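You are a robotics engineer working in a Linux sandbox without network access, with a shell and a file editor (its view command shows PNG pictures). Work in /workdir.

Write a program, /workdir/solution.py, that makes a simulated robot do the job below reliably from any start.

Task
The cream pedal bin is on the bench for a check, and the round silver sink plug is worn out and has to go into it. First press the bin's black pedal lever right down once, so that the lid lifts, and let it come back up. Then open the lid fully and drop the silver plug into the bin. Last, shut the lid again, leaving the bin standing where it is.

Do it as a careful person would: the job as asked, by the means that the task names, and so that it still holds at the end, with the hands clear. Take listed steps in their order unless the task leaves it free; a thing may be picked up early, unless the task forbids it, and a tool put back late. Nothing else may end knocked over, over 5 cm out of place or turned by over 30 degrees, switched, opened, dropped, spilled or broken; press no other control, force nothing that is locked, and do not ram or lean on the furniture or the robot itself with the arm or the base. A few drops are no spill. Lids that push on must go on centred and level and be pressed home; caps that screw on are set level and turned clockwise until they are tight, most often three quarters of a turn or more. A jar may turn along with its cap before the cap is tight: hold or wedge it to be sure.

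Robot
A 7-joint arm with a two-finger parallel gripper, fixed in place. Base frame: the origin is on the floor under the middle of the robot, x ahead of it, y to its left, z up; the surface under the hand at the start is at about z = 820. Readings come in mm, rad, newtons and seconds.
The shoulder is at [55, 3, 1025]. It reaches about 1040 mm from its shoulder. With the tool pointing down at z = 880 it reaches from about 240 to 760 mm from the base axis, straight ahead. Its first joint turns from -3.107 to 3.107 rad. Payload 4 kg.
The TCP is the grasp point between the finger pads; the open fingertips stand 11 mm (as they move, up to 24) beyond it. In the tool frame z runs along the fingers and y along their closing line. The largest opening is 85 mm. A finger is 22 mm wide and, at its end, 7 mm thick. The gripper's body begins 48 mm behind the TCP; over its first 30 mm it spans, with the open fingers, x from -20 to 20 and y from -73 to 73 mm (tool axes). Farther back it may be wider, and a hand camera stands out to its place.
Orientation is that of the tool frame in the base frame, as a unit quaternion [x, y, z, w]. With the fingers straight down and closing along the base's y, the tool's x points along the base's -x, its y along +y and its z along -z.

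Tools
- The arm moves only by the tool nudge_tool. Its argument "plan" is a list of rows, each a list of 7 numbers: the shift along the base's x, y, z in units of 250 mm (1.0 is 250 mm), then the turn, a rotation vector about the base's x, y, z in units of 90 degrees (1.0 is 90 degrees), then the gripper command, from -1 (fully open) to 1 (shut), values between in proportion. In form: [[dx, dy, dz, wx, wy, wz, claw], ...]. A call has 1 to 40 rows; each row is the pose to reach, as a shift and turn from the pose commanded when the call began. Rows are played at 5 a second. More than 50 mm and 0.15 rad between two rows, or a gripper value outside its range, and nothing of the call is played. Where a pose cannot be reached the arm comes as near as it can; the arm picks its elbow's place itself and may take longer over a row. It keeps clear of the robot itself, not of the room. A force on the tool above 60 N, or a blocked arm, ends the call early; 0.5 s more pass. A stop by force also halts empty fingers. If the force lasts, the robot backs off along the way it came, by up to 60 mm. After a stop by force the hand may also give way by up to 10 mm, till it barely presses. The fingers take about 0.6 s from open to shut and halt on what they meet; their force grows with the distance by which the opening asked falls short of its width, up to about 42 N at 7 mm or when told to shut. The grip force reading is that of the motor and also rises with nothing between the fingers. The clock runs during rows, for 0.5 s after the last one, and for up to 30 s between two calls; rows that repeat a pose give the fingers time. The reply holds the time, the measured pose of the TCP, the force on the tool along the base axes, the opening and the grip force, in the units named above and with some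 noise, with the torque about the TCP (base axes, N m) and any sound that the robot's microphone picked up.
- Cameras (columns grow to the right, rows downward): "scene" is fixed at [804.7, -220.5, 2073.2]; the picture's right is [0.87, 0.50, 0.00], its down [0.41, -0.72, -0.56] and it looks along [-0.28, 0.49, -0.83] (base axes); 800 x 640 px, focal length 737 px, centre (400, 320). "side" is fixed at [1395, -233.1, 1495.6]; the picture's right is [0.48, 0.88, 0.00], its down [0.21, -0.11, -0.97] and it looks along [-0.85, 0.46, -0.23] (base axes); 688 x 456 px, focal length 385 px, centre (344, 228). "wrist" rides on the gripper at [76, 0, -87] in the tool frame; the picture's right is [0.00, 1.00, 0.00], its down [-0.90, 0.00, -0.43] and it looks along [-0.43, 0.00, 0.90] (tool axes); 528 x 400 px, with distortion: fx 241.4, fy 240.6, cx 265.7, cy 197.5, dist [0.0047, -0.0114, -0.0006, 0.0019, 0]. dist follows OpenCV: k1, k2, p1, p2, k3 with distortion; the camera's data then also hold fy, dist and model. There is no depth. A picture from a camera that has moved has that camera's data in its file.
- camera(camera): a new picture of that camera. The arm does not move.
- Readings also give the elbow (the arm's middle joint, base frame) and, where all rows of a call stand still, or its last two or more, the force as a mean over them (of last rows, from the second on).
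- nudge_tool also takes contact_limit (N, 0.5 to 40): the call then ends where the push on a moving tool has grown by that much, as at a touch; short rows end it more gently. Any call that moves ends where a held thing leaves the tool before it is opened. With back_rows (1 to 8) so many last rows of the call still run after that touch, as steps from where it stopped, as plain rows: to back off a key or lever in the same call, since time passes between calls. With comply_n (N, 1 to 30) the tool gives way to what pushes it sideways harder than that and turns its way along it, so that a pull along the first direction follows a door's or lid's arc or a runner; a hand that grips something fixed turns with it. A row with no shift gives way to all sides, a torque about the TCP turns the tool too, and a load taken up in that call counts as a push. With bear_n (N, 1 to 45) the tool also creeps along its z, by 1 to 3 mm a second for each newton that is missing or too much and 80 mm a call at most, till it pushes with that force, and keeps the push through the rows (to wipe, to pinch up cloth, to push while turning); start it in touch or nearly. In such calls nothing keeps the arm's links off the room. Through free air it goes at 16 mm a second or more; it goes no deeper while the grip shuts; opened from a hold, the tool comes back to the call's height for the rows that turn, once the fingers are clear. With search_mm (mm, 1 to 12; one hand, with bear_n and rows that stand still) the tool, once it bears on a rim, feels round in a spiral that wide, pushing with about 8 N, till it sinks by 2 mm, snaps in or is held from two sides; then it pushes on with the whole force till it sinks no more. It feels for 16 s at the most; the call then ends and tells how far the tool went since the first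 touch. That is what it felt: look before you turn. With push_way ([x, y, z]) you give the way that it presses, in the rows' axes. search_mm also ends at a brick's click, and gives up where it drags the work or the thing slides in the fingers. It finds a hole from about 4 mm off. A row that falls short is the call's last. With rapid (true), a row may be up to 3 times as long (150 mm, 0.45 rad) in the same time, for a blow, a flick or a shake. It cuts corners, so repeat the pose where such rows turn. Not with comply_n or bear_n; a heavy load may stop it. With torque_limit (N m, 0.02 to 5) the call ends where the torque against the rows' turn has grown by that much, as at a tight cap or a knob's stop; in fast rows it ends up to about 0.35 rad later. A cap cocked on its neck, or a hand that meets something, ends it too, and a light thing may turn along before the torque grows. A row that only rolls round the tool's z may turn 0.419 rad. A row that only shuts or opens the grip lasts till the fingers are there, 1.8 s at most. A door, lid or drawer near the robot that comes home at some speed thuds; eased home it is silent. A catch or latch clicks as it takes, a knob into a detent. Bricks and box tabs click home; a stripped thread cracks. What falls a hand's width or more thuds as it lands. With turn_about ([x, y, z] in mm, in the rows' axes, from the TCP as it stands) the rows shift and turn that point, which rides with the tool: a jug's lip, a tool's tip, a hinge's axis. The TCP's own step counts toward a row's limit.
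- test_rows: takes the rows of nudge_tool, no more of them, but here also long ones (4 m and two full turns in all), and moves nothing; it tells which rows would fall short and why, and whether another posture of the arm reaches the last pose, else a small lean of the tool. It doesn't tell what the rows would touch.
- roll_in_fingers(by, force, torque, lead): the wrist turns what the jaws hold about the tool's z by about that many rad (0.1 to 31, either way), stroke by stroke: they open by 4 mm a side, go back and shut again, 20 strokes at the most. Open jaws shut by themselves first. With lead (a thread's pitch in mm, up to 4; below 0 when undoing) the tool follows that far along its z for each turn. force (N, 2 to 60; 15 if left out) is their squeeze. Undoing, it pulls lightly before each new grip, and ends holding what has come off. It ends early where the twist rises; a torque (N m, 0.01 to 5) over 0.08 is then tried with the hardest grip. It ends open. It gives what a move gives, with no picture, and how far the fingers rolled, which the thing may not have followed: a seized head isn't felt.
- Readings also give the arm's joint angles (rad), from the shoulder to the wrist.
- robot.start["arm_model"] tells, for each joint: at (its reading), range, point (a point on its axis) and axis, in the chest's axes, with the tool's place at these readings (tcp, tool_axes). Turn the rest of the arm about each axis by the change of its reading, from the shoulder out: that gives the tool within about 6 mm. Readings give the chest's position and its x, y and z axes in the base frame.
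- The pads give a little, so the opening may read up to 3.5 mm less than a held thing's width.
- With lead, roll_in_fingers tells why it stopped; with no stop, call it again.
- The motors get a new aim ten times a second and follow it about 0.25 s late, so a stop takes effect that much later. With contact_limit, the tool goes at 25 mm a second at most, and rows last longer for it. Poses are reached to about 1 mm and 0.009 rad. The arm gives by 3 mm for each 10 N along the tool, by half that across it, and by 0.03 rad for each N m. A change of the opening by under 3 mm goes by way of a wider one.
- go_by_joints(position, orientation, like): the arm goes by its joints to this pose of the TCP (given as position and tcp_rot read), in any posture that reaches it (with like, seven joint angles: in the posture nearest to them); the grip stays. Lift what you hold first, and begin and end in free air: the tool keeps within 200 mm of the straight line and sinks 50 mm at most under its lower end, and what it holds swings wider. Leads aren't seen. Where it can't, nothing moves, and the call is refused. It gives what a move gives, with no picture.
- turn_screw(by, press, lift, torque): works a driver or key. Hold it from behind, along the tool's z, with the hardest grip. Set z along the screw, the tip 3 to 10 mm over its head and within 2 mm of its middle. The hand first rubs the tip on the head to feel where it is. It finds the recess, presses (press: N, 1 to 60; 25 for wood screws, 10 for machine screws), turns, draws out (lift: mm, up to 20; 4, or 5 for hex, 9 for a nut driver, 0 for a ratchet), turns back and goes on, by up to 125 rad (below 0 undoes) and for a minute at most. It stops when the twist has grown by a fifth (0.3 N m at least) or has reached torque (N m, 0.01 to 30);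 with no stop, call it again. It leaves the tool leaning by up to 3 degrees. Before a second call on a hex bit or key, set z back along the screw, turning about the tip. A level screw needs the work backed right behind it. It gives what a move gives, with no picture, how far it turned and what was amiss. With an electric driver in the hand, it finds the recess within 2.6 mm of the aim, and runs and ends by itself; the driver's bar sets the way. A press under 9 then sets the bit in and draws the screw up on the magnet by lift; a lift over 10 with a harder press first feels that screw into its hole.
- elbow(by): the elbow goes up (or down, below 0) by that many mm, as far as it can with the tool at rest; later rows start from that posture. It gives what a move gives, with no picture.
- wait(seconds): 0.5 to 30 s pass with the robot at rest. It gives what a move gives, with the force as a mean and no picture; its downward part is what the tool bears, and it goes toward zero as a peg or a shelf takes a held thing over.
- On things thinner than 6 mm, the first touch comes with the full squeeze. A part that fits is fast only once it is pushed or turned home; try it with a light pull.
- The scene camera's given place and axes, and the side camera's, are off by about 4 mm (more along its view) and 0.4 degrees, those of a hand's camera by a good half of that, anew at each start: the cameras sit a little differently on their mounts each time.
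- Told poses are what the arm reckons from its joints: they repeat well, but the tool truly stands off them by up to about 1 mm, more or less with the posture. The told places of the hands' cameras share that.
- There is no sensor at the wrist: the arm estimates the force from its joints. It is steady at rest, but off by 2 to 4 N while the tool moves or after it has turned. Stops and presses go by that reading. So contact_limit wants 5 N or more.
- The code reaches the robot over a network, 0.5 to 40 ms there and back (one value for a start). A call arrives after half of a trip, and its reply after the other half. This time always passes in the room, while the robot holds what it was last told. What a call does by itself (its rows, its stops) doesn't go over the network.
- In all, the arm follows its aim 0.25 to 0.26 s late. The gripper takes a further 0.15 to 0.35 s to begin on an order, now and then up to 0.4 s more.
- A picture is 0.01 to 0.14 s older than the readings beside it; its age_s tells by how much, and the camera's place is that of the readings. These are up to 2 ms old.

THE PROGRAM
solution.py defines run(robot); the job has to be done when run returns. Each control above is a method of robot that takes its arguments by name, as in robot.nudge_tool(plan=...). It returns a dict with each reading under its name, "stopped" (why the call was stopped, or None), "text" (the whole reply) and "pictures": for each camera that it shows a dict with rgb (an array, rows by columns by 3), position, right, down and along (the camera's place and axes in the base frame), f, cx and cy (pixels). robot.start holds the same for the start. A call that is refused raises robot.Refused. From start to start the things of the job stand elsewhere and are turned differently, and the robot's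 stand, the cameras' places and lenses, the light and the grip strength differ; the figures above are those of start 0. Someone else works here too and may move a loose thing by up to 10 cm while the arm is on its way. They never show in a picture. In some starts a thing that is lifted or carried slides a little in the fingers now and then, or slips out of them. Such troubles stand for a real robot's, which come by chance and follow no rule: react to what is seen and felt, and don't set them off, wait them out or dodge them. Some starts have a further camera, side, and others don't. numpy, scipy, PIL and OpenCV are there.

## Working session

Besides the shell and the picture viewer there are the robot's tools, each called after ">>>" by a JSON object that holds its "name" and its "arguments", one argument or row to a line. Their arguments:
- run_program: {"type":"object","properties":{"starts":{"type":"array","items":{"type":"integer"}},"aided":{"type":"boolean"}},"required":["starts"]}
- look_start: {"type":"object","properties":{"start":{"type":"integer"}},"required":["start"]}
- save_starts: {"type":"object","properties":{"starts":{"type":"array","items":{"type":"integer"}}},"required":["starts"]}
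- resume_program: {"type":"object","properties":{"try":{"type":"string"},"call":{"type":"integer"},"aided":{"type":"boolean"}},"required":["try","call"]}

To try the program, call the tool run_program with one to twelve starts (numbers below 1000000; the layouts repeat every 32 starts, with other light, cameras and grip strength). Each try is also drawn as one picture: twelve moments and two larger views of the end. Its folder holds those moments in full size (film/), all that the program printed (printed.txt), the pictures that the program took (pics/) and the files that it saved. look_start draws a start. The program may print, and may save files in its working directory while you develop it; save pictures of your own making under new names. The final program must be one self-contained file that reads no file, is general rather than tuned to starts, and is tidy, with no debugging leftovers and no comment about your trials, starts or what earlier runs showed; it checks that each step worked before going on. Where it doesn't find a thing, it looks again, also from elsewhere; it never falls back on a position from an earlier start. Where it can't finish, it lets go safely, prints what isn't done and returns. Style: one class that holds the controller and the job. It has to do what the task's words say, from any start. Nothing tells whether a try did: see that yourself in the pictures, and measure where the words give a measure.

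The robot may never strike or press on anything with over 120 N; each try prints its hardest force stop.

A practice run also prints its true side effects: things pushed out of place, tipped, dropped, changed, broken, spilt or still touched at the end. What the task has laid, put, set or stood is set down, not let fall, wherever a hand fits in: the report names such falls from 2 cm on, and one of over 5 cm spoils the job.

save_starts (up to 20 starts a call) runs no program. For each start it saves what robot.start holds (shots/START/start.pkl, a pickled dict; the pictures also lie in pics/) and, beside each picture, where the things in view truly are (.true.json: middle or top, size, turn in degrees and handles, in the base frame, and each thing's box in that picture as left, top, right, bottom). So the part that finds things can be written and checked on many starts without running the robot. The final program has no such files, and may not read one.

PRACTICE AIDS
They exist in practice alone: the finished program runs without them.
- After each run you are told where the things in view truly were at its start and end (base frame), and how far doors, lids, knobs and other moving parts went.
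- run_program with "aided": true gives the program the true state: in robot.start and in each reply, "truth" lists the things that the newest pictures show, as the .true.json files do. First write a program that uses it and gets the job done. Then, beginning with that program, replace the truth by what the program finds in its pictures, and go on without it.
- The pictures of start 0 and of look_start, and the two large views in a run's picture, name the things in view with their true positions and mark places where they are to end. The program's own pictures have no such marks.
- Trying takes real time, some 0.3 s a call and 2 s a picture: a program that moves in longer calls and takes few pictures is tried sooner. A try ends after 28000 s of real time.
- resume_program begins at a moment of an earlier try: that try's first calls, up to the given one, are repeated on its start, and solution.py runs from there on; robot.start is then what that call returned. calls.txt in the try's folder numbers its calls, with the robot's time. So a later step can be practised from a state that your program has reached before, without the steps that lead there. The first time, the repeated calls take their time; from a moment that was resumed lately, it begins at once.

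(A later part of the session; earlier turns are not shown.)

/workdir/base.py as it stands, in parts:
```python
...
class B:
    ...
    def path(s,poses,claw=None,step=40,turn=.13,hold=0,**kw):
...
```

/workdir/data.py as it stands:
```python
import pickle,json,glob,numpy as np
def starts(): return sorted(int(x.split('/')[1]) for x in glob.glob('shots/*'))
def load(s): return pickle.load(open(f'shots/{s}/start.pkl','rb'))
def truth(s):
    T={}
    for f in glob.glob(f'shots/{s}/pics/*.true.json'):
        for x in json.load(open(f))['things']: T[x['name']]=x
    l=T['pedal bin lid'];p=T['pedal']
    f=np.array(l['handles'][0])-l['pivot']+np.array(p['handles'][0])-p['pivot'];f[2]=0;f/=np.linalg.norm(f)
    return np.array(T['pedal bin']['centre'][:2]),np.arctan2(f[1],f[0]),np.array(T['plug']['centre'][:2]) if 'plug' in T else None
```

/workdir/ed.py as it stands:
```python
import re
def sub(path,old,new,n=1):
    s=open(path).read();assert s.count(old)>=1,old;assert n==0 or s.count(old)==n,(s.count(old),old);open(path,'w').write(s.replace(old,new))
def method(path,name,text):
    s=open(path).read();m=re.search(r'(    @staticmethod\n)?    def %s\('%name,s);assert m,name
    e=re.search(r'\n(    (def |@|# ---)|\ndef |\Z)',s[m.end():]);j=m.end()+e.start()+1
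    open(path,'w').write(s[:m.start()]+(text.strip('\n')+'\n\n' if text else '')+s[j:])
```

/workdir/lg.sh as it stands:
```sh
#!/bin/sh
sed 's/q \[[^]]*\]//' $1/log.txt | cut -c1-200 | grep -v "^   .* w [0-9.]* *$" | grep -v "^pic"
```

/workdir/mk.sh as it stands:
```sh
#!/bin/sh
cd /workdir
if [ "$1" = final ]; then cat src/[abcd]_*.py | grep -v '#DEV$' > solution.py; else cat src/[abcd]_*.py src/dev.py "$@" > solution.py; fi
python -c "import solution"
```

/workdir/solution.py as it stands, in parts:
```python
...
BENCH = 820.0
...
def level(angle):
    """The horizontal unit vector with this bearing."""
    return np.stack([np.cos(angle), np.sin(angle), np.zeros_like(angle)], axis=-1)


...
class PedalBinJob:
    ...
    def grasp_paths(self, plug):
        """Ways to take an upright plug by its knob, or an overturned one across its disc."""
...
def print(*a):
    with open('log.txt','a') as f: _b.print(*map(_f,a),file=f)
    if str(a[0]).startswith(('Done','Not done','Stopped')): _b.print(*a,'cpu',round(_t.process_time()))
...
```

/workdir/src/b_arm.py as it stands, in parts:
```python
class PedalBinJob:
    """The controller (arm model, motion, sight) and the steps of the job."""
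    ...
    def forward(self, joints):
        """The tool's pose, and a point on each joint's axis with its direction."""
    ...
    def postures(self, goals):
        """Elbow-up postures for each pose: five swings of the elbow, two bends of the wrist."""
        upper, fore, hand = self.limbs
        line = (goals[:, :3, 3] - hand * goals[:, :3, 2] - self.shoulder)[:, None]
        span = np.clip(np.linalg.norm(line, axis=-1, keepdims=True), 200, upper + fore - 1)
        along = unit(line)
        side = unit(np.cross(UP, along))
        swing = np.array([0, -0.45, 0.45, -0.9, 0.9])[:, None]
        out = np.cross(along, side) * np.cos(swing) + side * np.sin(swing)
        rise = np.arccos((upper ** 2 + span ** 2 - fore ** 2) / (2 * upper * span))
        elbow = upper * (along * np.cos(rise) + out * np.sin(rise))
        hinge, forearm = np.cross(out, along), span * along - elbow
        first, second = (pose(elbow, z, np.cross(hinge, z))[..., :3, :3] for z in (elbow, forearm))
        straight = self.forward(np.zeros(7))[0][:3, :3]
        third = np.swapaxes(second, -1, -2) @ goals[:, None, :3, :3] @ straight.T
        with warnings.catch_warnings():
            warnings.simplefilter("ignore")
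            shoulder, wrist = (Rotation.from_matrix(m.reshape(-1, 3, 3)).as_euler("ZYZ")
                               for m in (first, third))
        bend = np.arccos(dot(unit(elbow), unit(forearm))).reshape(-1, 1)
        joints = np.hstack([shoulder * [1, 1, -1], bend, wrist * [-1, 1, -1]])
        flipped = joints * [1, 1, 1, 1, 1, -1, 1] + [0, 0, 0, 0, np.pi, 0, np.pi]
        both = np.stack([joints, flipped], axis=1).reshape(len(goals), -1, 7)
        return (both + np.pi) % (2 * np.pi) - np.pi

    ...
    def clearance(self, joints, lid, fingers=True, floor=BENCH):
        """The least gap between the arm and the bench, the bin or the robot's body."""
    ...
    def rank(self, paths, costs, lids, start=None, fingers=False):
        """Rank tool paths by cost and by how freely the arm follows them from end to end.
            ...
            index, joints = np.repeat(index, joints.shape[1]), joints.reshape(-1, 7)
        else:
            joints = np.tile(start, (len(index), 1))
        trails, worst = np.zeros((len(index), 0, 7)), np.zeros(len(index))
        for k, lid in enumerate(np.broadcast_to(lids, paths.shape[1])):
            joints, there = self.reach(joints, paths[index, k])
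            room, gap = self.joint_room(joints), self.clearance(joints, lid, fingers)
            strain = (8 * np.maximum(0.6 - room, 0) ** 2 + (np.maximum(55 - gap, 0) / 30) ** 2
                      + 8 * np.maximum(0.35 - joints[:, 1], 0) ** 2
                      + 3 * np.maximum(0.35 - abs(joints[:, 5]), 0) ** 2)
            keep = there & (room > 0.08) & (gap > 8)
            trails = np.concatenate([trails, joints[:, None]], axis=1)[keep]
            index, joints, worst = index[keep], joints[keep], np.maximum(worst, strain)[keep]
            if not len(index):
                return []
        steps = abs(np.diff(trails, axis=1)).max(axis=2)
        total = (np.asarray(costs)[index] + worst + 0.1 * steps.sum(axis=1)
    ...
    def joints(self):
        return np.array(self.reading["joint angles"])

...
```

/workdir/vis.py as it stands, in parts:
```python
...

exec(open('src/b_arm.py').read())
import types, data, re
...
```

View /workdir/runs/012_start43/film.png

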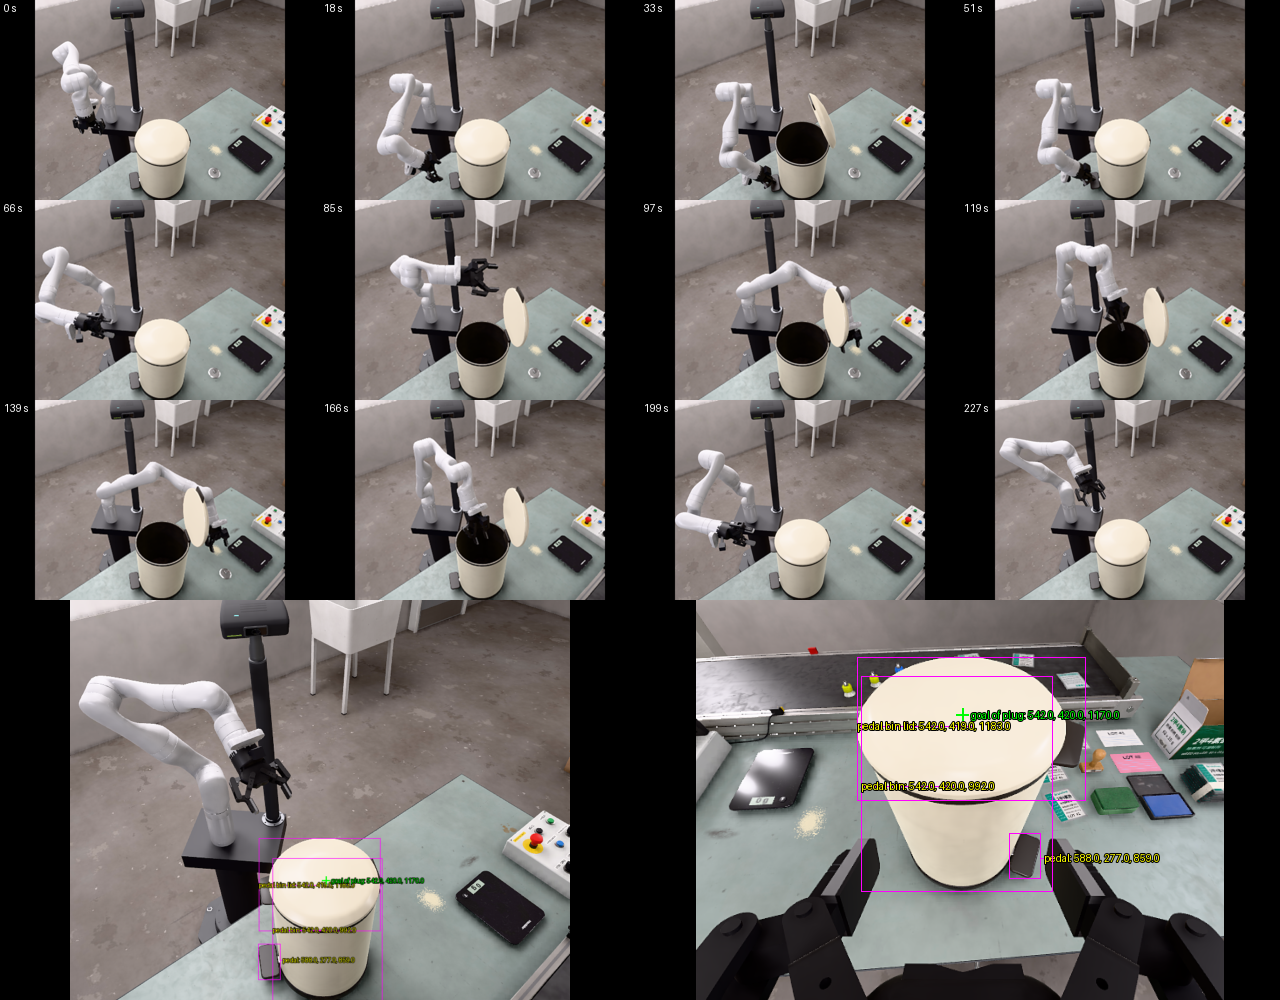

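```bash
cd /workdir && sh lg.sh runs/012_start40 | head -40; head -30 runs/012_start40/log.txt | cut -c1-200; tail -22 runs/012_start43/log.txt | cut -c1-200
```

```text
find_bin ev 1066 len 2378 share 0.65 [688.5, -167.2, 6.2, 462.5, 0.0]
match_plug ev 79 len 257 share 0.51 [663.5, 225.7, 0.0, 0.0, 0.0] True
match_plug ev 80 len 188 share 0.62 [678.5, 222.7, 0.0, -7.6, 173.4] True
match_plug ev 72 len 196 share 0.56 [686.0, 221.7, 0.0, 162.5, 107.7] True
match_plug ev 59 len 198 share 0.49 [689.5, 222.2, 0.0, 153.5, 111.7] True
route [165.  -11.1  39.5  14.8]
route [165.    9.   39.5  13.7]
route [165.   17.8  39.5  12.4]
NOT FOLLOWED [[0.35 0.71 0.   1.15 0.56 1.4  1.31]
 [0.28 0.84 0.03 1.34 0.62 1.07 1.2 ]]
route [165.  -11.1  39.5  14.5]
route [165.    1.5  39.5  13.4]
route [165.   17.8  39.5  12.1]
NOT FOLLOWED [[0.35 0.71 0.   1.14 0.56 1.4  0.79]
 [0.28 0.84 0.03 1.34 0.62 1.08 0.67]]
route [165.  -24.3  39.5  15.8]
route [165.  -23.4  39.5  15.8]
route [165.    7.6  39.5  14.1]
NOT FOLLOWED [[0.65 0.76 0.62 1.16 0.15 1.3  1.58]
 [0.57 0.9  0.6  1.35 0.13 0.96 1.54]]
route [165.  -11.1  39.5  15.2]
route [165.   19.3  39.5  13.1]
route [165.   26.   39.5  12.5]
choice 65 [1.33 1.39]
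check_bin ev 510 len 908 share 0.76 [680.5, -169.4, 0.0, 462.3, 0.0]
   37.5 [646.3, -10.9, 862.2] F [0.49, -2.26, 9.84] w 0.0   click  
tread -0.9560307251583708
see_lid scene 403 ev 912 len 2343 share 0.59 [687.2, -167.7, 3.8, 462.5, 69.1]
see_lid side 336 ev 737 len 1658 share 0.64 [684.6, -176.5, 9.2, 461.8, 68.4]
   53.2 [645.7, -9.8, 889.8] F [-3.6, 1.6, 7.0] w 0.0   thud  
see_lid scene 478 ev 1053 len 2379 share 0.64 [687.8, -167.2, 4.6, 463.0, 0.6]
see_lid side 265 ev 566 len 1038 share 0.74 [688.0, -182.7, 3.6, 462.7, 2.4]
route [40.4 40.4 64.6  3.7]
choice 602 [0.73 0.79]
check_bin ev 533 len 997 share 0.74 [684.0, -168.9, -1.0, 462.5, 0.0]
see_lid wrist 156 ev 163 len 253 share 0.84 [679.1, -163.7, 0.0, 463.4, 95.3]
see_lid scene 380 ev 819 len 2502 share 0.53 [676.3, -169.8, -15.0, 462.7, 95.6]
route [45.1 44.  44.   3.4]
choice 0 [0.38 0.43]
match_plug ev 100 len 274 share 0.56 [664.8, 222.8, 0.0, 0.0, 0.0] True
pic 1 scene views
find_bin ev 1066 len 2378 share 0.65 [688.5, -167.2, 6.2, 462.5, 0.0]
match_plug ev 79 len 257 share 0.51 [663.5, 225.7, 0.0, 0.0, 0.0] True
match_plug ev 80 len 188 share 0.62 [678.5, 222.7, 0.0, -7.6, 173.4] True
match_plug ev 72 len 196 share 0.56 [686.0, 221.7, 0.0, 162.5, 107.7] True
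match_plug ev 59 len 198 share 0.49 [689.5, 222.2, 0.0, 153.5, 111.7] True
route [165.  -11.1  39.5  14.8]
route [165.    9.   39.5  13.7]
route [165.   17.8  39.5  12.4]
NOT FOLLOWED [[0.35 0.71 0.   1.15 0.56 1.4  1.31]
 [0.28 0.84 0.03 1.34 0.62 1.07 1.2 ]]
route [165.  -11.1  39.5  14.5]
route [165.    1.5  39.5  13.4]
route [165.   17.8  39.5  12.1]
NOT FOLLOWED [[0.35 0.71 0.   1.14 0.56 1.4  0.79]
 [0.28 0.84 0.03 1.34 0.62 1.08 0.67]]
route [165.  -24.3  39.5  15.8]
route [165.  -23.4  39.5  15.8]
route [165.    7.6  39.5  14.1]
NOT FOLLOWED [[0.65 0.76 0.62 1.16 0.15 1.3  1.58]
 [0.57 0.9  0.6  1.35 0.13 0.96 1.54]]
route [165.  -11.1  39.5  15.2]
route [165.   19.3  39.5  13.1]
route [165.   26.   39.5  12.5]
   16.6 [366.8, -121.9, 1224.5] F [-2.2, -0.2, -0.7] w 85.1 q [-2.62, -0.06, -1.55, 1.46, -0.66, 1.81, -0.71]    
   23.4 [442.4, 19.6, 1130.6] F [-2.7, -1.6, 0.4] w 85.1 q [-0.17, 0.39, -0.04, 1.18, -0.25, 1.9, 1.24]    
   26.4 [636.8, 37.5, 992.5] F [-0.2, -0.5, -0.9] w 85.1 q [0.34, 0.71, -0.0, 1.14, 0.56, 1.4, 1.84]    
choice 65 [1.33 1.39]
   27.4 [636.9, 37.3, 992.5] F [0.03, -0.84, -0.89] w 85.1 q [0.34, 0.71, -0.0, 1.14, 0.56, 1.4, 1.84]    
pic 2 wrist check_bin
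   195.4 [581.5, 281.9, 1200.0] F [-0.62, 2.05, 2.4] w 85.3 q [-0.08, 0.53, -0.04, 1.58, -1.52, 1.44, 0.53]    
   197.2 [571.8, 202.5, 1207.4] F [-0.57, 3.49, 0.84] w 85.3 q [-0.22, 0.52, -0.01, 1.56, -1.45, 1.6, 0.52]    
   198.2 [571.8, 202.6, 1207.4] F [-0.45, 3.21, 0.95] w 85.3 q [-0.22, 0.52, -0.01, 1.56, -1.45, 1.6, 0.52]    
pic 19 wrist see_lid
see_lid wrist 246 ev 465 len 1111 share 0.62 [540.4, 418.5, 0.5, -71.5, 0.1]
pic 20 scene see_lid
see_lid scene 476 ev 1079 len 2247 share 0.68 [546.4, 416.6, 2.6, -71.8, 0.8]
route [25.2 25.2 52.9  6.9]
   204.8 [575.2, 319.7, 1460.5] F [1.1, 2.0, -0.5] w 85.3 q [-0.84, 0.52, -1.66, 1.61, -2.08, 0.23, 0.99]    
   206.5 [574.0, 293.5, 1517.8] F [0.3, 2.7, -0.3] w 85.3 q [-0.8, 0.53, -1.48, 1.48, -1.75, 0.57, 0.96]    
route [171.4  52.9  52.9   3.8]
   208.0 [567.6, 293.0, 1518.4] F [0.7, 2.0, 0.0] w 85.3 q [-0.86, 0.43, -1.45, 1.51, -1.8, 0.58, 1.03]    
route [176.2  52.9  52.9   3.8]
   211.0 [539.4, 278.0, 1548.0] F [0.7, 1.0, -0.7] w 85.3 q [-0.97, 0.6, -2.02, 1.5, -1.92, -0.08, 1.48]    
   215.9 [476.0, 250.5, 1529.5] F [-0.5, 1.5, 1.0] w 85.3 q [-0.96, -0.04, -0.81, 1.54, -1.8, 1.29, 0.53]    
NOT FOLLOWED [[-1.07  0.59 -2.51  1.98 -1.97 -0.96  2.12]
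 [-1.07  0.59 -2.51  1.98 -1.97 -0.96  2.12]]
route [22.5 22.5 52.9  5.8]
   219.2 [378.7, 221.1, 1474.2] F [1.6, 0.9, 0.3] w 85.3 q [-1.22, 0.39, -1.51, 1.29, -1.09, 1.48, 0.11]    
   223.2 [331.3, 172.7, 1433.4] F [-0.9, 4.0, -0.1] w 85.3 q [-1.44, 0.58, -2.43, 1.21, 0.08, 1.4, -0.35]    
   227.1 [376.2, 276.8, 1249.9] F [2.0, 0.0, 0.3] w 85.3 q [-1.07, 0.59, -2.51, 1.98, 1.18, 0.96, -1.02]    
Done.
```

```bash
cd /workdir && cp -r src src_v12 && cat > off.py <<'E'
import sys,time,types,numpy as np
from data import *
import solution as S
S.print=lambda *a:None
np.set_printoptions(suppress=True,precision=2,linewidth=200)
for s in starts():
    j=S.PedalBinJob(types.SimpleNamespace(start=load(s)));c,a,p=truth(s);j.bin=np.r_[c,a];t=time.time();o=[]
    for f,l in((j.pedal_paths,0),(j.opening_paths,S.OPENING),(lambda:j.grasp_paths(np.r_[p,0,0,0]),S.LID_STOP),(j.closing_paths,S.CLOSING)):
        P,C=f();r=j.rank(P,C,l)
        o.append('%4d t%.2f j2 %5.2f j3 %.1f gap %3.0f'%(r[0][0],j.totals[0],r[0][1][:,1].min(),abs(r[0][1][:,2]).max(),j.clearance(r[0][1],l,False).min()) if r else 'NONE')
    print('%2d'%s,' | '.join(o),'%.1fs'%(time.time()-t))
E
python off.py > /tmp/off_a.txt; cat /tmp/off_a.txt
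python - <<'E'
from ed import *
sub('src/b_arm.py','''        flipped = joints * [1, 1, 1, 1, 1, -1, 1]''','''        leans_back = abs(joints[:, 2]) > 2
        joints[leans_back, :3] = joints[leans_back, :3] * [1, -1, 1] + [np.pi, 0, np.pi]
        flipped = joints * [1, 1, 1, 1, 1, -1, 1]''')
E
sh mk.sh; python off.py > /tmp/off_b.txt; diff <(cut -c1-150 /tmp/off_a.txt) <(cut -c1-150 /tmp/off_b.txt)
```

```text
 0   66 t1.17 j2  0.76 j3 0.0 gap  50 |  637 t0.89 j2  0.35 j3 1.4 gap  57 |   28 t1.37 j2  0.78 j3 0.0 gap  97 | 1784 t3.12 j2  0.61 j3 1.0 gap  15 0.6s
 1   78 t1.31 j2  0.83 j3 0.0 gap  47 |  641 t0.95 j2  0.34 j3 0.0 gap  51 |   42 t1.64 j2  0.89 j3 0.0 gap  90 | 1784 t3.28 j2  0.84 j3 0.9 gap  15 0.4s
 2   78 t1.42 j2  0.36 j3 0.1 gap  47 |  140 t1.26 j2  0.34 j3 2.4 gap  53 |    0 t0.24 j2  0.71 j3 0.0 gap  89 | 2108 t3.45 j2  0.74 j3 1.0 gap  15 1.0s
 3   90 t1.55 j2  0.78 j3 0.0 gap  47 |  698 t1.00 j2  0.33 j3 0.0 gap  51 |    0 t0.38 j2  0.33 j3 0.0 gap 102 | 1948 t3.32 j2  0.73 j3 0.9 gap  15 0.4s
 4   66 t1.17 j2  0.75 j3 1.5 gap  50 |   42 t0.98 j2  0.51 j3 1.9 gap  55 |    1 t0.27 j2  0.79 j3 1.3 gap 102 | 1949 t3.38 j2  0.59 j3 1.5 gap  15 0.9s
 5   66 t1.19 j2  0.73 j3 0.0 gap  50 |  600 t1.03 j2  0.23 j3 0.8 gap  58 |    0 t0.26 j2  0.37 j3 0.0 gap 102 | 1620 t2.98 j2  0.81 j3 1.0 gap  15 0.5s
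 6   66 t1.26 j2  0.26 j3 0.3 gap  50 |  658 t0.95 j2  0.21 j3 0.3 gap  59 |    0 t0.31 j2  0.31 j3 0.0 gap 102 | 1785 t3.18 j2  0.49 j3 1.0 gap  15 1.0s
 7   66 t1.16 j2  0.46 j3 0.1 gap  50 |  603 t0.64 j2  0.49 j3 0.9 gap  64 |   14 t0.93 j2  0.65 j3 0.0 gap  62 | 1620 t2.92 j2  0.61 j3 1.0 gap  15 0.8s
 8   66 t1.33 j2  0.72 j3 0.0 gap  50 |  714 t1.05 j2  0.40 j3 0.2 gap  59 |    5 t0.60 j2  0.91 j3 0.0 gap 102 | 1624 t3.26 j2  0.84 j3 1.0 gap  15 0.6s
 9   66 t1.18 j2  0.65 j3 0.0 gap  50 |  599 t1.01 j2  0.22 j3 0.8 gap  58 |    1 t0.39 j2  0.70 j3 1.6 gap 102 | 1621 t2.92 j2  0.77 j3 1.0 gap  15 0.6s
10   66 t1.14 j2  0.53 j3 0.1 gap  50 |  603 t0.67 j2  0.55 j3 0.8 gap  64 |    0 t0.40 j2  0.55 j3 0.0 gap 102 | 1620 t2.90 j2  0.65 j3 1.0 gap  15 0.8s
11   66 t1.21 j2  0.78 j3 0.0 gap  50 |  651 t0.84 j2  0.34 j3 0.9 gap  59 |   45 t1.61 j2  0.91 j3 0.0 gap  50 | 1623 t3.05 j2  0.94 j3 1.0 gap  15 0.5s
12   66 t1.07 j2  0.57 j3 0.1 gap  50 |  602 t0.67 j2  0.56 j3 0.8 gap  64 |   14 t0.79 j2  0.90 j3 0.0 gap 102 | 1621 t2.93 j2  0.67 j3 1.0 gap  15 0.7s
13   66 t1.10 j2  0.52 j3 0.1 gap  50 |  698 t1.29 j2  0.37 j3 1.7 gap  51 |    0 t0.31 j2  0.53 j3 0.0 gap 102 | NONE 0.5s
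14   66 t1.10 j2  0.43 j3 0.1 gap  50 |  602 t0.73 j2  0.42 j3 1.0 gap  64 |    1 t0.54 j2  0.68 j3 1.6 gap 102 | 1621 t2.99 j2  0.54 j3 1.0 gap  15 0.8s
15   78 t1.26 j2  0.74 j3 0.0 gap  47 |  641 t0.87 j2  0.29 j3 0.1 gap  51 |    5 t0.43 j2  0.91 j3 0.0 gap 102 | 1784 t3.13 j2  0.75 j3 0.9 gap  15 0.4s
16   66 t1.19 j2  0.67 j3 0.0 gap  50 |  586 t1.08 j2  0.19 j3 0.2 gap  53 |    0 t0.23 j2  0.55 j3 0.0 gap 102 | 1620 t2.92 j2  0.72 j3 1.0 gap  15 0.5s
17   66 t1.16 j2  0.76 j3 0.0 gap  50 |  694 t0.91 j2  0.30 j3 1.4 gap  57 |    1 t1.86 j2  0.64 j3 1.9 gap 102 | 1949 t3.10 j2  0.58 j3 1.0 gap  15 0.5s
18   66 t1.14 j2  0.37 j3 0.1 gap  50 |  308 t1.22 j2  0.26 j3 0.1 gap  60 |    0 t0.37 j2  0.79 j3 0.0 gap 102 | 1782 t3.15 j2  0.78 j3 1.0 gap  15 0.8s
19   66 t1.11 j2  0.33 j3 0.2 gap  50 |  658 t0.94 j2  0.28 j3 0.2 gap  59 |   31 t1.17 j2  0.91 j3 0.0 gap  67 | 1623 t3.18 j2  0.19 j3 1.2 gap  15 0.9s
3c3
<  2   78 t1.42 j2  0.36 j3 0.1 gap  47 |  140 t1.26 j2  0.34 j3 2.4 gap  53 |    0 t0.24 j2  0.71 j3 0.0 gap  89 | 2108 t3.45 j2  0.74 j3 1.0 gap  15 1
---
>  2   78 t1.42 j2  0.36 j3 0.1 gap  47 |   28 t1.37 j2  0.24 j3 1.8 gap  55 |    0 t0.24 j2  0.71 j3 0.0 gap  89 | 2108 t3.45 j2  0.74 j3 1.0 gap  15 1
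5c5
<  4   66 t1.17 j2  0.75 j3 1.5 gap  50 |   42 t0.98 j2  0.51 j3 1.9 gap  55 |    1 t0.27 j2  0.79 j3 1.3 gap 102 | 1949 t3.38 j2  0.59 j3 1.5 gap  15 0
---
>  4   66 t1.17 j2  0.75 j3 1.5 gap  50 |  378 t1.10 j2  0.28 j3 1.7 gap  56 |    1 t0.27 j2  0.79 j3 1.3 gap 102 | 1949 t3.38 j2  0.59 j3 1.5 gap  15 1
8c8
<  7   66 t1.16 j2  0.46 j3 0.1 gap  50 |  603 t0.64 j2  0.49 j3 0.9 gap  64 |   14 t0.93 j2  0.65 j3 0.0 gap  62 | 1620 t2.92 j2  0.61 j3 1.0 gap  15 0
---
>  7   66 t1.16 j2  0.46 j3 0.1 gap  50 |  603 t0.64 j2  0.49 j3 0.9 gap  64 |   14 t0.93 j2  0.65 j3 0.0 gap  62 | 1620 t2.92 j2  0.61 j3 1.0 gap  15 1
11c11
< 10   66 t1.14 j2  0.53 j3 0.1 gap  50 |  603 t0.67 j2  0.55 j3 0.8 gap  64 |    0 t0.40 j2  0.55 j3 0.0 gap 102 | 1620 t2.90 j2  0.65 j3 1.0 gap  15 0
---
> 10   66 t1.14 j2  0.53 j3 0.1 gap  50 |  603 t0.67 j2  0.55 j3 0.8 gap  64 |    0 t0.40 j2  0.55 j3 0.0 gap 102 | 1620 t2.90 j2  0.65 j3 1.0 gap  15 1
13,14c13,14
< 12   66 t1.07 j2  0.57 j3 0.1 gap  50 |  602 t0.67 j2  0.56 j3 0.8 gap  64 |   14 t0.79 j2  0.90 j3 0.0 gap 102 | 1621 t2.93 j2  0.67 j3 1.0 gap  15 0
< 13   66 t1.10 j2  0.52 j3 0.1 gap  50 |  698 t1.29 j2  0.37 j3 1.7 gap  51 |    0 t0.31 j2  0.53 j3 0.0 gap 102 | NONE 0.5s
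---
> 12   66 t1.07 j2  0.57 j3 0.1 gap  50 |  602 t0.67 j2  0.56 j3 0.8 gap  64 |   14 t0.79 j2  0.90 j3 0.0 gap 102 | 1621 t2.93 j2  0.67 j3 1.0 gap  15 1
> 13   66 t1.10 j2  0.52 j3 0.1 gap  50 |  698 t1.29 j2  0.37 j3 1.7 gap  51 |    0 t0.31 j2  0.53 j3 0.0 gap 102 | NONE 0.6s
```

```bash
cd /workdir && python - <<'E'
from ed import *
sub('src/b_arm.py','8 * np.maximum(0.35 - joints[:, 1], 0) ** 2','8 * np.maximum(0.35 - abs(joints[:, 1]), 0) ** 2')
sub('off.py',"P,C=f();r","j.lid=np.ravel(l)[0];P,C=f();r")
sub('off.py',",'%.1fs'%(time.time()-t)","")
E
sh mk.sh; python off.py > /tmp/off_b.txt; cat /tmp/off_b.txt
```

```text
 0   66 t1.17 j2  0.76 j3 0.0 gap  50 |  637 t0.89 j2  0.35 j3 1.4 gap  57 |   28 t1.37 j2  0.78 j3 0.0 gap  97 | 1789 t1.94 j2  0.35 j3 1.4 gap  36
 1   78 t1.31 j2  0.83 j3 0.0 gap  47 |  641 t0.95 j2  0.34 j3 0.0 gap  51 |   42 t1.64 j2  0.89 j3 0.0 gap  90 | 1791 t1.78 j2  0.28 j3 0.6 gap  43
 2   78 t1.42 j2  0.36 j3 0.1 gap  47 |  134 t1.30 j2 -0.81 j3 1.2 gap  53 |    0 t0.24 j2  0.71 j3 0.0 gap  89 | 1637 t2.27 j2  0.42 j3 2.7 gap  37
 3   90 t1.55 j2  0.78 j3 0.0 gap  47 |  698 t1.00 j2  0.33 j3 0.0 gap  51 |    0 t0.38 j2  0.33 j3 0.0 gap 102 | 1960 t1.86 j2  0.37 j3 0.8 gap  43
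 4   66 t1.17 j2  0.75 j3 1.5 gap  50 |  378 t1.10 j2  0.28 j3 1.7 gap  56 |    1 t0.27 j2  0.79 j3 1.3 gap 102 | 1921 t3.09 j2  0.16 j3 0.7 gap  30
 5   66 t1.19 j2  0.73 j3 0.0 gap  50 |  600 t1.03 j2  0.23 j3 0.8 gap  58 |    0 t0.26 j2  0.37 j3 0.0 gap 102 | 1686 t2.02 j2  0.25 j3 0.3 gap  33
 6   66 t1.26 j2  0.26 j3 0.3 gap  50 |  658 t0.95 j2  0.21 j3 0.3 gap  59 |    0 t0.31 j2  0.31 j3 0.0 gap 102 | 1914 t2.50 j2  0.44 j3 2.3 gap  39
 7   66 t1.16 j2  0.46 j3 0.1 gap  50 |  603 t0.64 j2  0.49 j3 0.9 gap  64 |   14 t0.93 j2  0.65 j3 0.0 gap  62 | 1629 t1.95 j2  0.50 j3 2.4 gap  42
 8   66 t1.33 j2  0.72 j3 0.0 gap  50 |  714 t1.05 j2  0.40 j3 0.2 gap  59 |    5 t0.60 j2  0.91 j3 0.0 gap 102 | 1957 t2.00 j2  0.41 j3 1.9 gap  36
 9   66 t1.18 j2  0.65 j3 0.0 gap  50 |  599 t1.01 j2  0.22 j3 0.8 gap  58 |    1 t0.39 j2  0.70 j3 1.6 gap 102 | 1804 t1.88 j2  0.53 j3 1.9 gap  40
10   66 t1.14 j2  0.53 j3 0.1 gap  50 |  603 t0.67 j2  0.55 j3 0.8 gap  64 |    0 t0.40 j2  0.55 j3 0.0 gap 102 | 1629 t1.99 j2  0.51 j3 2.3 gap  42
11   66 t1.21 j2  0.78 j3 0.0 gap  50 |  651 t0.84 j2  0.34 j3 0.9 gap  59 |   45 t1.61 j2  0.91 j3 0.0 gap  50 | 1788 t1.80 j2  0.45 j3 1.8 gap  36
12   66 t1.07 j2  0.57 j3 0.1 gap  50 |  602 t0.67 j2  0.56 j3 0.8 gap  64 |   14 t0.79 j2  0.90 j3 0.0 gap 102 | 1636 t2.00 j2  0.45 j3 2.3 gap  42
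13   66 t1.10 j2  0.52 j3 0.1 gap  50 |  698 t1.29 j2  0.37 j3 1.7 gap  51 |    0 t0.31 j2  0.53 j3 0.0 gap 102 |  826 t2.25 j2  0.18 j3 0.8 gap  40
14   66 t1.10 j2  0.43 j3 0.1 gap  50 |  602 t0.73 j2  0.42 j3 1.0 gap  64 |    1 t0.54 j2  0.68 j3 1.6 gap 102 | 1636 t1.96 j2  0.45 j3 2.5 gap  42
15   78 t1.26 j2  0.74 j3 0.0 gap  47 |  641 t0.87 j2  0.29 j3 0.1 gap  51 |    5 t0.43 j2  0.91 j3 0.0 gap 102 | 1791 t1.83 j2  0.27 j3 0.8 gap  43
16   66 t1.19 j2  0.67 j3 0.0 gap  50 |  586 t1.08 j2  0.19 j3 0.2 gap  53 |    0 t0.23 j2  0.55 j3 0.0 gap 102 | 1645 t1.99 j2  0.50 j3 2.2 gap  39
17   66 t1.16 j2  0.76 j3 0.0 gap  50 |  694 t0.91 j2  0.30 j3 1.4 gap  57 |    1 t1.86 j2  0.64 j3 1.9 gap 102 | 1956 t1.93 j2  0.42 j3 1.9 gap  36
18   66 t1.14 j2  0.37 j3 0.1 gap  50 |  308 t1.22 j2  0.26 j3 0.1 gap  60 |    0 t0.37 j2  0.79 j3 0.0 gap 102 | 1636 t1.93 j2  0.43 j3 2.6 gap  42
19   66 t1.11 j2  0.33 j3 0.2 gap  50 |  658 t0.94 j2  0.28 j3 0.2 gap  59 |   31 t1.17 j2  0.91 j3 0.0 gap  67 |  946 t2.68 j2  0.60 j3 2.3 gap  38
```

```bash
cd /workdir && mkdir -p /tmp/old && cat src_v12/[abcd]_*.py > /tmp/old/solution.py && sed 's/^import solution as S/sys.path.insert(0,"\/tmp\/old");import solution as S/' off.py > off_old.py && python off_old.py > /tmp/off_a.txt; diff /tmp/off_a.txt /tmp/off_b.txt; for d in runs/009* runs/008* runs/012*; do echo $d $(cat $d/log.txt $d/printed.txt 2>/dev/null | grep -c "NOT FOL") $(cat $d/log.txt $d/printed.txt 2>/dev/null | grep -c "^route") $(cat $d/log.txt $d/printed.txt 2>/dev/null | grep -c "REFUSED"); done
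```

```text
3c3
<  2   78 t1.42 j2  0.36 j3 0.1 gap  47 |  140 t1.26 j2  0.34 j3 2.4 gap  53 |    0 t0.24 j2  0.71 j3 0.0 gap  89 | 1637 t2.27 j2  0.42 j3 2.7 gap  37
---
>  2   78 t1.42 j2  0.36 j3 0.1 gap  47 |  134 t1.30 j2 -0.81 j3 1.2 gap  53 |    0 t0.24 j2  0.71 j3 0.0 gap  89 | 1637 t2.27 j2  0.42 j3 2.7 gap  37
5c5
<  4   66 t1.17 j2  0.75 j3 1.5 gap  50 |   42 t0.98 j2  0.51 j3 1.9 gap  55 |    1 t0.27 j2  0.79 j3 1.3 gap 102 | 1921 t3.09 j2  0.16 j3 0.7 gap  30
---
>  4   66 t1.17 j2  0.75 j3 1.5 gap  50 |  378 t1.10 j2  0.28 j3 1.7 gap  56 |    1 t0.27 j2  0.79 j3 1.3 gap 102 | 1921 t3.09 j2  0.16 j3 0.7 gap  30
runs/009_start0 0 5 0
runs/009_start1 0 4 0
runs/009_start13 0 4 0
runs/009_start17 0 5 0
runs/009_start2 0 5 0
runs/009_start3 1 8 0
runs/009_start5 0 4 0
runs/009_start7 0 5 3
runs/009_start9 0 4 0
runs/008_start2 0 0 0
runs/012_start32 0 6 0
runs/012_start38 0 7 0
runs/012_start40 3 16 0
runs/012_start42 0 5 0
runs/012_start43 1 13 0
runs/012_start44 0 5 0
```

```bash
cd /workdir && cp src_v12/b_arm.py src/b_arm.py && python - <<'E'
from ed import *
method('src/b_arm.py','route','''
    def route(self, goal, seed):
        """A short, clear way through joint space from the present posture to goal.

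        The search sets out from the direct way and from ways with the upper arm raised.
        """
        rng = np.random.default_rng(seed)
        ways = np.tile(np.linspace(self.joints(), goal, 4), (200, 1, 1))
        raised = ways[100:, [0, 3]]
        raised[..., 1] *= rng.uniform(0, 1, (100, 1)) ** 2
        ways[100:, 1:3] = raised
        for scale in (0.5, 0.7, 0.5, 0.3, 0.3, 0.2, 0.1):
            ways[1:, 1:3] += rng.uniform(0, scale, (199, 1, 1)) * (
                rng.normal(size=(199, 1, 7)) + rng.normal(size=(199, 2, 7)))
            ways[:, 1:3] = np.clip(ways[:, 1:3], self.low + 0.1, self.high - 0.1)
            trails = np.linspace(ways[:, :-1], ways[:, 1:], 12, axis=2).reshape(200, -1, 7)
            gaps = self.clearance(trails, self.lid, floor=BENCH + 70)
            ramp = 8.0 * np.arange(gaps.shape[1])
            wanted = np.minimum(70, np.minimum(gaps[0, 0] + ramp, gaps[0, -1] + ramp[::-1]))
            tips = self.forward(trails)[0][..., :3, 3]
            lack = np.maximum(wanted - gaps, 0).max(axis=1)
            cost = (lack / 10 + (lack / 25) ** 2
                    + np.linalg.norm(np.diff(ways, axis=1), axis=2).sum(axis=1)
                    + np.linalg.norm(np.diff(tips, axis=1), axis=2).sum(axis=1) / 400)
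            ways[:], gaps = ways[np.argmin(cost)], gaps[np.argmin(cost)]
        print("route", np.round([gaps[0], gaps.min(), gaps[-1], cost.min()], 1))  #DEV
        return ways[0] if gaps.min() > min(25, gaps[0] - 5, gaps[-1] - 5) else None
''')
E
sh mk.sh; cat > off2.py <<'E'
import sys,time,types,numpy as np
if len(sys.argv)>1: sys.path.insert(0,'/tmp/old')
from data import *
import solution as S
out=[]
S.print=lambda *a:out.append(a)
np.set_printoptions(suppress=True,precision=0,linewidth=200)
for s in starts():
    st=load(s);j=S.PedalBinJob(types.SimpleNamespace(start=st));c,a,p=truth(s);j.bin=np.r_[c,a];t=time.time();o=[]
    q0=np.round(st['joint angles'],1)
    for f,l in((j.pedal_paths,0),(j.opening_paths,S.OPENING),(lambda:j.grasp_paths(np.r_[p,0,0,0]),S.LID_STOP),(j.closing_paths,S.CLOSING)):
        j.lid=np.ravel(l)[0];P,C=f();r=j.rank(P,C,l)
        w=j.route(r[0][1][0],0);fine=0 if w is None else j.clearance(np.linspace(w[:-1],w[1:],60,axis=1).reshape(-1,7),j.lid,floor=890).min()
        o.append('%4.0f %4.0f(%4.0f) %4.0f c%4.1f %s'%(*out[-1][1][:2],fine,*out[-1][1][2:],'X' if w is None else ' '))
        j.reading=dict(st,**{'joint angles':r[0][1][0 if np.ndim(l)==0 else -1]})
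    print('%2d'%s,'%4.1f %4.1f'%tuple(q0[:2]),' | '.join(o),'%.1fs'%(time.time()-t))
E
python off2.py old; python off2.py
```

```text
 0 -2.1 -0.4  174   37(  36)   40 c 9.9   |   40   40(  39)   65 c 4.3   |   34   34(  34)   37 c 4.4   |   37   19(  19)   19 c 4.5   3.4s
 1 -0.1  0.3  180   36(  36)   36 c 5.3   |   36   36(  36)   65 c 3.5   |   30   30(  30)   30 c 4.5   |   30   20(  20)   20 c 4.1   3.0s
 2  0.0  0.3   72   36(  36)   36 c 6.9   |   36   36(  36)   59 c 5.5   |   52   44(  44)   44 c 4.4   |   44   20(  20)   20 c 4.8   5.2s
 3 -2.1 -0.5  174   21(   0)   36 c12.8 X |   36   36(  36)   65 c 3.5   |   30   30(  30)   44 c 3.8   |   44   20(  20)   20 c 3.2   2.3s
 4 -1.0  0.6  166   40(  39)   40 c 2.1   |   40   40(  39)   63 c 4.2   |   55   44(  44)   44 c 4.9   |   44   18(  18)   18 c 5.7   2.1s
 5  0.0  0.3  161   40(  39)   40 c 6.2   |   40   40(  39)   65 c 3.1   |   41   41(  41)   44 c 3.8   |   44   19(  19)   19 c 3.4   2.6s
 6  1.4 -0.1  170   40(  39)   40 c 3.2   |   40   40(  39)   65 c 4.9   |   55   44(  44)   44 c 4.0   |   44   18(  18)   18 c 5.0   3.6s
 7 -2.0 -0.5  170   17(   0)   40 c10.8 X |   40   40(  39)   65 c 3.7   |   55   43(  43)   43 c 5.3   |   43   20(  20)   20 c 5.5   3.1s
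 8 -2.1 -0.5  166  -16(   0)   40 c15.2 X |   40   40(  39)   65 c 3.3   |   55   44(  44)   44 c 3.3   |   44   19(  19)   19 c 3.0   2.8s
 9 -0.4  0.4   86   40(  39)   40 c 5.7   |   40   40(  39)   65 c 3.5   |   41   41(  41)   44 c 4.3   |   44   20(  20)   20 c 3.3   2.6s
10 -1.9 -0.5  170   37(  36)   40 c 9.8   |   40   40(  39)   65 c 3.8   |   55   44(  44)   44 c 5.6   |   44   20(  20)   20 c 4.7   3.2s
11 -0.5  0.5  135   40(  39)   40 c 4.9   |   40   40(  39)   65 c 3.4   |   44   30(  30)   30 c 6.7   |   30   19(  19)   19 c 5.2   2.3s
12 -0.4  0.4  176   40(  39)   40 c 2.5   |   40   40(  39)   65 c 3.5   |   55   43(  43)   43 c 3.3   |   43   20(  20)   20 c 4.5   2.8s
13  1.9 -0.6  168   34(  33)   40 c 7.6   |   40   40(  39)   65 c 4.6   |   30   30(  30)   44 c 4.1   |   44   19(  19)   19 c 3.5   2.6s
14 -1.2  0.5  172   40(  39)   40 c 3.6   |   40   40(  39)   65 c 3.9   |   55   44(  44)   44 c 4.3   |   44   20(  20)   20 c 5.0   3.1s
15  0.0  0.3  144   36(  36)   36 c 3.2   |   36   36(  36)   65 c 3.6   |   30   30(  30)   44 c 4.1   |   44   20(  20)   20 c 3.8   2.2s
16  0.1  0.3  180   40(  39)   40 c 6.2   |   40   40(  39)   65 c 3.3   |   30   30(  30)   44 c 3.5   |   44   20(  20)   20 c 4.1   2.5s
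17  1.5 -0.2  173   40(  39)   40 c 4.7   |   40   40(  39)   65 c 3.2   |   44   44(  44)   44 c 5.2   |   44   19(  19)   19 c 3.7   2.8s
18  1.7 -0.5  141   40(  39)   40 c 5.0   |   40   40(  39)   63 c 3.2   |   52   44(  44)   44 c 3.4   |   44   20(  20)   20 c 5.0   3.0s
19 -0.3  0.4  176   40(  39)   40 c 2.5   |   40   40(  39)   65 c 4.7   |   55   37(  37)   37 c 4.0   |   37   18(  19)   18 c 5.1   3.2s
 0 -2.1 -0.4  174   40(  39)   40 c10.5   |   40   40(  39)   65 c 3.6   |   34   34(  34)   37 c 4.3   |   37   19(  19)   19 c 4.0   4.1s
 1 -0.1  0.3  180   36(  36)   36 c 5.1   |   36   36(  36)   65 c 3.6   |   30   30(  30)   30 c 4.7   |   30   20(  20)   20 c 3.5   2.9s
 2  0.0  0.3   72   36(  36)   36 c 6.3   |   36   36(  36)   59 c 5.2   |   52   44(  44)   44 c 4.2   |   44   20(  20)   20 c 4.7   4.4s
 3 -2.1 -0.5  174   36(  33)   36 c14.0   |   36   36(  36)   65 c 3.5   |   30   30(  30)   44 c 3.7   |   44   20(  20)   20 c 3.2   2.7s
 4 -1.0  0.6  166   40(  39)   40 c 2.0   |   40   40(  39)   63 c 4.4   |   55   44(  44)   44 c 4.9   |   44   18(  18)   18 c 5.7   2.6s
 5  0.0  0.3  161   40(  39)   40 c 6.3   |   40   40(  39)   65 c 3.2   |   41   41(  41)   44 c 3.8   |   44   19(  19)   19 c 3.3   3.8s
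 6  1.4 -0.1  170   40(  39)   40 c 3.1   |   40   40(  39)   65 c 4.2   |   55   44(  44)   44 c 4.0   |   44   18(  18)   18 c 5.0   5.1s
 7 -2.0 -0.5  170   40(  39)   40 c10.7   |   40   40(  39)   65 c 3.5   |   55   43(  43)   43 c 5.1   |   43   20(  20)   20 c 4.8   3.9s
 8 -2.1 -0.5  166   35(  35)   40 c12.8   |   40   40(  39)   65 c 3.3   |   55   44(  44)   44 c 3.4   |   44   19(  19)   19 c 3.1   3.5s
 9 -0.4  0.4   86   40(  39)   40 c 5.3   |   40   40(  39)   65 c 3.3   |   41   41(  41)   44 c 4.8   |   44   20(  20)   20 c 3.3   4.0s
10 -1.9 -0.5  170   40(  39)   40 c10.9   |   40   40(  39)   65 c 3.5   |   55   44(  44)   44 c 4.9   |   44   20(  20)   20 c 4.8   5.1s
11 -0.5  0.5  135   40(  39)   40 c 4.9   |   40   40(  39)   65 c 3.3   |   44   30(  30)   30 c 6.1   |   30   19(  19)   19 c 5.7   4.1s
12 -0.4  0.4  176   40(  39)   40 c 2.5   |   40   40(  39)   65 c 3.3   |   55   43(  43)   43 c 3.4   |   43   20(  20)   20 c 4.5   4.6s
13  1.9 -0.6  168   40(  39)   40 c 6.3   |   40   40(  39)   65 c 4.6   |   30   30(  30)   44 c 4.1   |   44   19(  19)   19 c 3.3   4.1s
14 -1.2  0.5  172   40(  39)   40 c 3.5   |   40   40(  39)   65 c 3.7   |   55   44(  44)   44 c 3.9   |   44   20(  20)   20 c 4.6   5.2s
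15  0.0  0.3  144   36(  36)   36 c 2.9   |   36   36(  36)   65 c 3.6   |   30   30(  30)   44 c 4.4   |   44   20(  20)   20 c 3.4   3.4s
16  0.1  0.3  180   40(  39)   40 c 6.0   |   40   40(  39)   65 c 3.4   |   30   30(  30)   44 c 3.5   |   44   20(  20)   20 c 4.1   3.4s
17  1.5 -0.2  173   40(  39)   40 c 5.2   |   40   40(  39)   65 c 3.3   |   44   44(  44)   44 c 5.5   |   44   19(  19)   19 c 3.7   4.4s
18  1.7 -0.5  141   40(  39)   40 c 5.5   |   40   40(  39)   63 c 3.4   |   52   44(  44)   44 c 3.5   |   44   20(  20)   20 c 4.8   4.6s
19 -0.3  0.4  176   40(  39)   40 c 2.6   |   40   40(  39)   65 c 4.7   |   55   37(  37)   37 c 3.9   |   37   18(  19)   18 c 5.1   3.9s
```

```bash
cd /workdir && cat > off3.py <<'E'
import sys,time,types,numpy as np
from data import *
import solution as S
from multiprocessing import Pool
S.print=lambda *a:None
np.set_printoptions(suppress=True,precision=0,linewidth=200)
def one(a):
    R,off=a
    st=load(0);j=S.PedalBinJob(types.SimpleNamespace(start=st));b=np.radians(float(sys.argv[1]))
    j.bin=np.r_[j.shoulder[:2]+R*S.level(b)[:2],b+np.pi+np.radians(off)];o=[]
    for f,l in((j.pedal_paths,0),(j.opening_paths,S.OPENING),(j.closing_paths,S.CLOSING)):
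        j.lid=np.ravel(l)[0];P,C=f();r=j.rank(P,C,l)
        o.append('%3.1f'%j.totals[0] if r else '---')
    return '/'.join(o)
print([(int(np.linalg.norm(c-[57,0])),int((np.degrees(a-np.arctan2(-c[1],57-c[0]))+180)%360-180)) for c,a,p in map(truth,starts())])
offs=[-110,-90,-70,-45,-20,0,20,45,70,90,110]
print('   ',' '.join('%11d'%o for o in offs))
with Pool(4) as p:
    for R in (450,500,550,600,650,700,750,800,850): print(R,' '.join(p.map(one,[(R,o) for o in offs])))
E
nproc; OMP_NUM_THREADS=1 python off3.py 10
```

```text
2
[(662, 63), (753, 69), (596, -28), (766, -65), (737, 2), (708, -55), (710, -16), (644, 45), (648, -62), (694, 52), (687, 44), (641, 67), (674, -50), (720, -39), (643, -43), (752, 65), (732, -48), (652, -64), (594, -45), (752, -15)]
           -110         -90         -70         -45         -20           0          20          45          70          90         110
450 1.8/---/--- 1.5/1.7/4.4 1.3/2.6/3.3 1.6/4.6/2.8 2.5/4.5/2.8 4.8/2.0/2.3 2.4/1.2/2.2 1.4/0.7/1.9 1.2/0.7/1.9 1.4/1.1/1.8 1.5/1.6/2.1
500 1.9/2.5/3.3 1.5/1.7/3.1 1.3/1.8/2.3 1.5/1.9/2.5 2.2/2.0/2.5 3.6/1.6/2.4 2.0/1.2/2.1 1.4/0.6/1.9 1.2/0.7/1.8 1.4/1.1/1.7 1.7/1.6/2.0
550 2.0/2.0/2.4 1.5/1.6/2.1 1.3/1.5/2.5 1.4/1.5/2.4 2.0/1.3/2.5 2.7/1.4/2.4 1.9/0.9/2.0 1.2/0.6/2.0 1.2/0.7/1.9 1.4/1.1/1.8 1.9/1.9/2.1
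600 2.1/---/2.6 1.6/1.2/2.1 1.3/0.9/2.2 1.3/1.2/2.1 1.7/1.4/2.4 2.2/1.1/2.3 1.5/0.9/2.2 1.2/0.6/1.9 1.2/0.7/1.9 1.4/1.1/1.9 1.9/---/2.4
650 2.1/---/--- 1.7/1.3/2.1 1.4/1.1/2.0 1.3/1.0/2.1 1.6/1.2/2.4 1.7/1.2/2.6 1.4/1.0/2.2 1.1/0.6/1.9 1.2/0.8/1.9 1.4/1.1/2.0 2.0/---/---
700 ---/---/--- 2.1/1.3/1.9 1.6/1.1/2.0 1.3/1.0/2.1 1.4/1.0/2.4 1.5/1.2/3.0 1.2/0.9/2.4 1.1/1.0/2.0 1.4/1.0/1.8 2.0/1.2/1.9 ---/---/---
750 ---/---/--- 2.1/1.5/2.0 1.6/1.1/1.9 1.4/1.1/2.2 1.3/1.2/2.6 1.4/1.1/--- 1.2/1.1/2.4 1.1/1.0/2.1 1.4/0.9/1.8 2.0/1.5/2.0 ---/---/---
800 ---/---/--- 2.1/1.7/2.7 1.6/1.4/2.0 1.4/---/2.3 1.3/---/3.0 1.3/---/--- 1.1/---/2.9 1.2/---/2.2 1.4/1.3/1.9 2.0/1.6/2.7 ---/---/---
850 ---/---/--- 3.4/---/--- 2.0/---/2.4 1.4/---/2.3 1.3/---/3.9 1.3/---/--- 1.1/---/4.0 1.2/---/2.3 1.9/---/2.3 3.4/---/--- ---/---/---
```

```bash
cd /workdir && cat > off4.py <<'E'
import sys,time,types,numpy as np
from data import *
import solution as S
S.print=lambda *a:None
np.set_printoptions(suppress=True,precision=1,linewidth=200)
st=load(0)
for R,off in((737,2),(750,0),(765,0),(780,0),(765,10),(780,20),(780,45)):
    j=S.PedalBinJob(types.SimpleNamespace(start=st));b=np.radians(10)
    j.bin=np.r_[j.shoulder[:2]+R*S.level(b)[:2],b+np.pi+np.radians(off)]
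    for f,l in((j.opening_paths,S.OPENING),(j.closing_paths,S.CLOSING)):
        j.lid=np.ravel(l)[0];P,C=f();r=j.rank(P,C,l)
        sp=np.linalg.norm(P[...,:3,3]-j.limbs[2]*P[...,:3,2]-j.shoulder,axis=-1);k=np.argmin(sp.max(1))
        print(R,off,f.__name__,len(r),r and round(j.totals[0],2),'limit',round(j.limbs[:2].sum()-4),'n',(sp.max(1)<j.limbs[:2].sum()-4).sum(),k,np.round(sp[k]))
E
python off4.py; grep -E "^choice|STOP|NOT" runs/007_start4/log.txt runs/007_start4/printed.txt | cut -c1-200 | head
```

```text
737 2 opening_paths 200 1.17 limit 731 n 240 602 [339. 331. 353. 360. 381. 406. 434. 464. 496. 528. 560. 591. 621. 650. 673. 694. 660. 618.]
737 2 closing_paths 137 3.31 limit 731 n 76 1774 [664. 684. 707. 701. 700. 703. 712. 711. 697. 670. 631. 577. 519. 456. 406. 360. 353. 324. 297.]
750 0 opening_paths 200 1.08 limit 731 n 210 602 [347. 340. 363. 370. 391. 415. 443. 473. 504. 537. 569. 600. 631. 660. 683. 704. 670. 628.]
750 0 closing_paths 0 [] limit 731 n 0 1778 [685. 705. 726. 721. 721. 725. 734. 733. 718. 689. 648. 593. 533. 468. 415. 370. 363. 333. 305.]
765 0 opening_paths 200 1.36 limit 731 n 210 602 [357. 353. 376. 382. 402. 426. 454. 484. 515. 547. 580. 611. 642. 671. 695. 716. 682. 640.]
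765 0 closing_paths 0 [] limit 731 n 0 1778 [697. 717. 739. 734. 734. 738. 747. 746. 730. 700. 659. 603. 543. 479. 427. 382. 376. 345. 316.]
780 0 opening_paths 0 [] limit 731 n 30 602 [367. 365. 389. 395. 414. 438. 465. 495. 526. 558. 591. 622. 653. 683. 707. 729. 694. 651.]
780 0 closing_paths 0 [] limit 731 n 0 1778 [709. 730. 752. 747. 747. 751. 760. 758. 742. 712. 669. 614. 554. 489. 438. 395. 389. 357. 328.]
765 10 opening_paths 200 1.35 limit 731 n 178 602 [373. 368. 389. 396. 415. 438. 464. 493. 524. 555. 586. 617. 647. 675. 699. 719. 686. 645.]
765 10 closing_paths 200 3.03 limit 731 n 222 1612 [644. 670. 697. 688. 683. 684. 689. 695. 687. 669. 647. 617. 601. 609. 639. 603. 597. 602. 609.]
780 20 opening_paths 0 [] limit 731 n 0 602 [429. 422. 439. 445. 462. 483. 506. 532. 560. 589. 617. 645. 673. 699. 721. 740. 709. 671.]
780 20 closing_paths 200 2.69 limit 731 n 442 2094 [577. 613. 650. 639. 636. 641. 655. 659. 649. 628. 601. 565. 541. 544. 580. 549. 545. 539. 537.]
780 45 opening_paths 65 1.52 limit 731 n 18 752 [403. 405. 429. 435. 451. 471. 492. 515. 539. 562. 586. 610. 636. 665. 693. 722. 695. 662.]
780 45 closing_paths 200 2.17 limit 731 n 486 1826 [469. 512. 555. 550. 547. 547. 552. 557. 557. 552. 544. 525. 510. 504. 517. 487. 482. 460. 441.]
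runs/007_start4/printed.txt:choice 66 [1.1  1.15]
runs/007_start4/printed.txt:choice 378 [0.88 0.89]
runs/007_start4/printed.txt:choice 0 [0.14 0.19]
runs/007_start4/printed.txt:choice 1921 [2.82 2.95]grep: runs/007_start4/log.txt: No such file or directory
```

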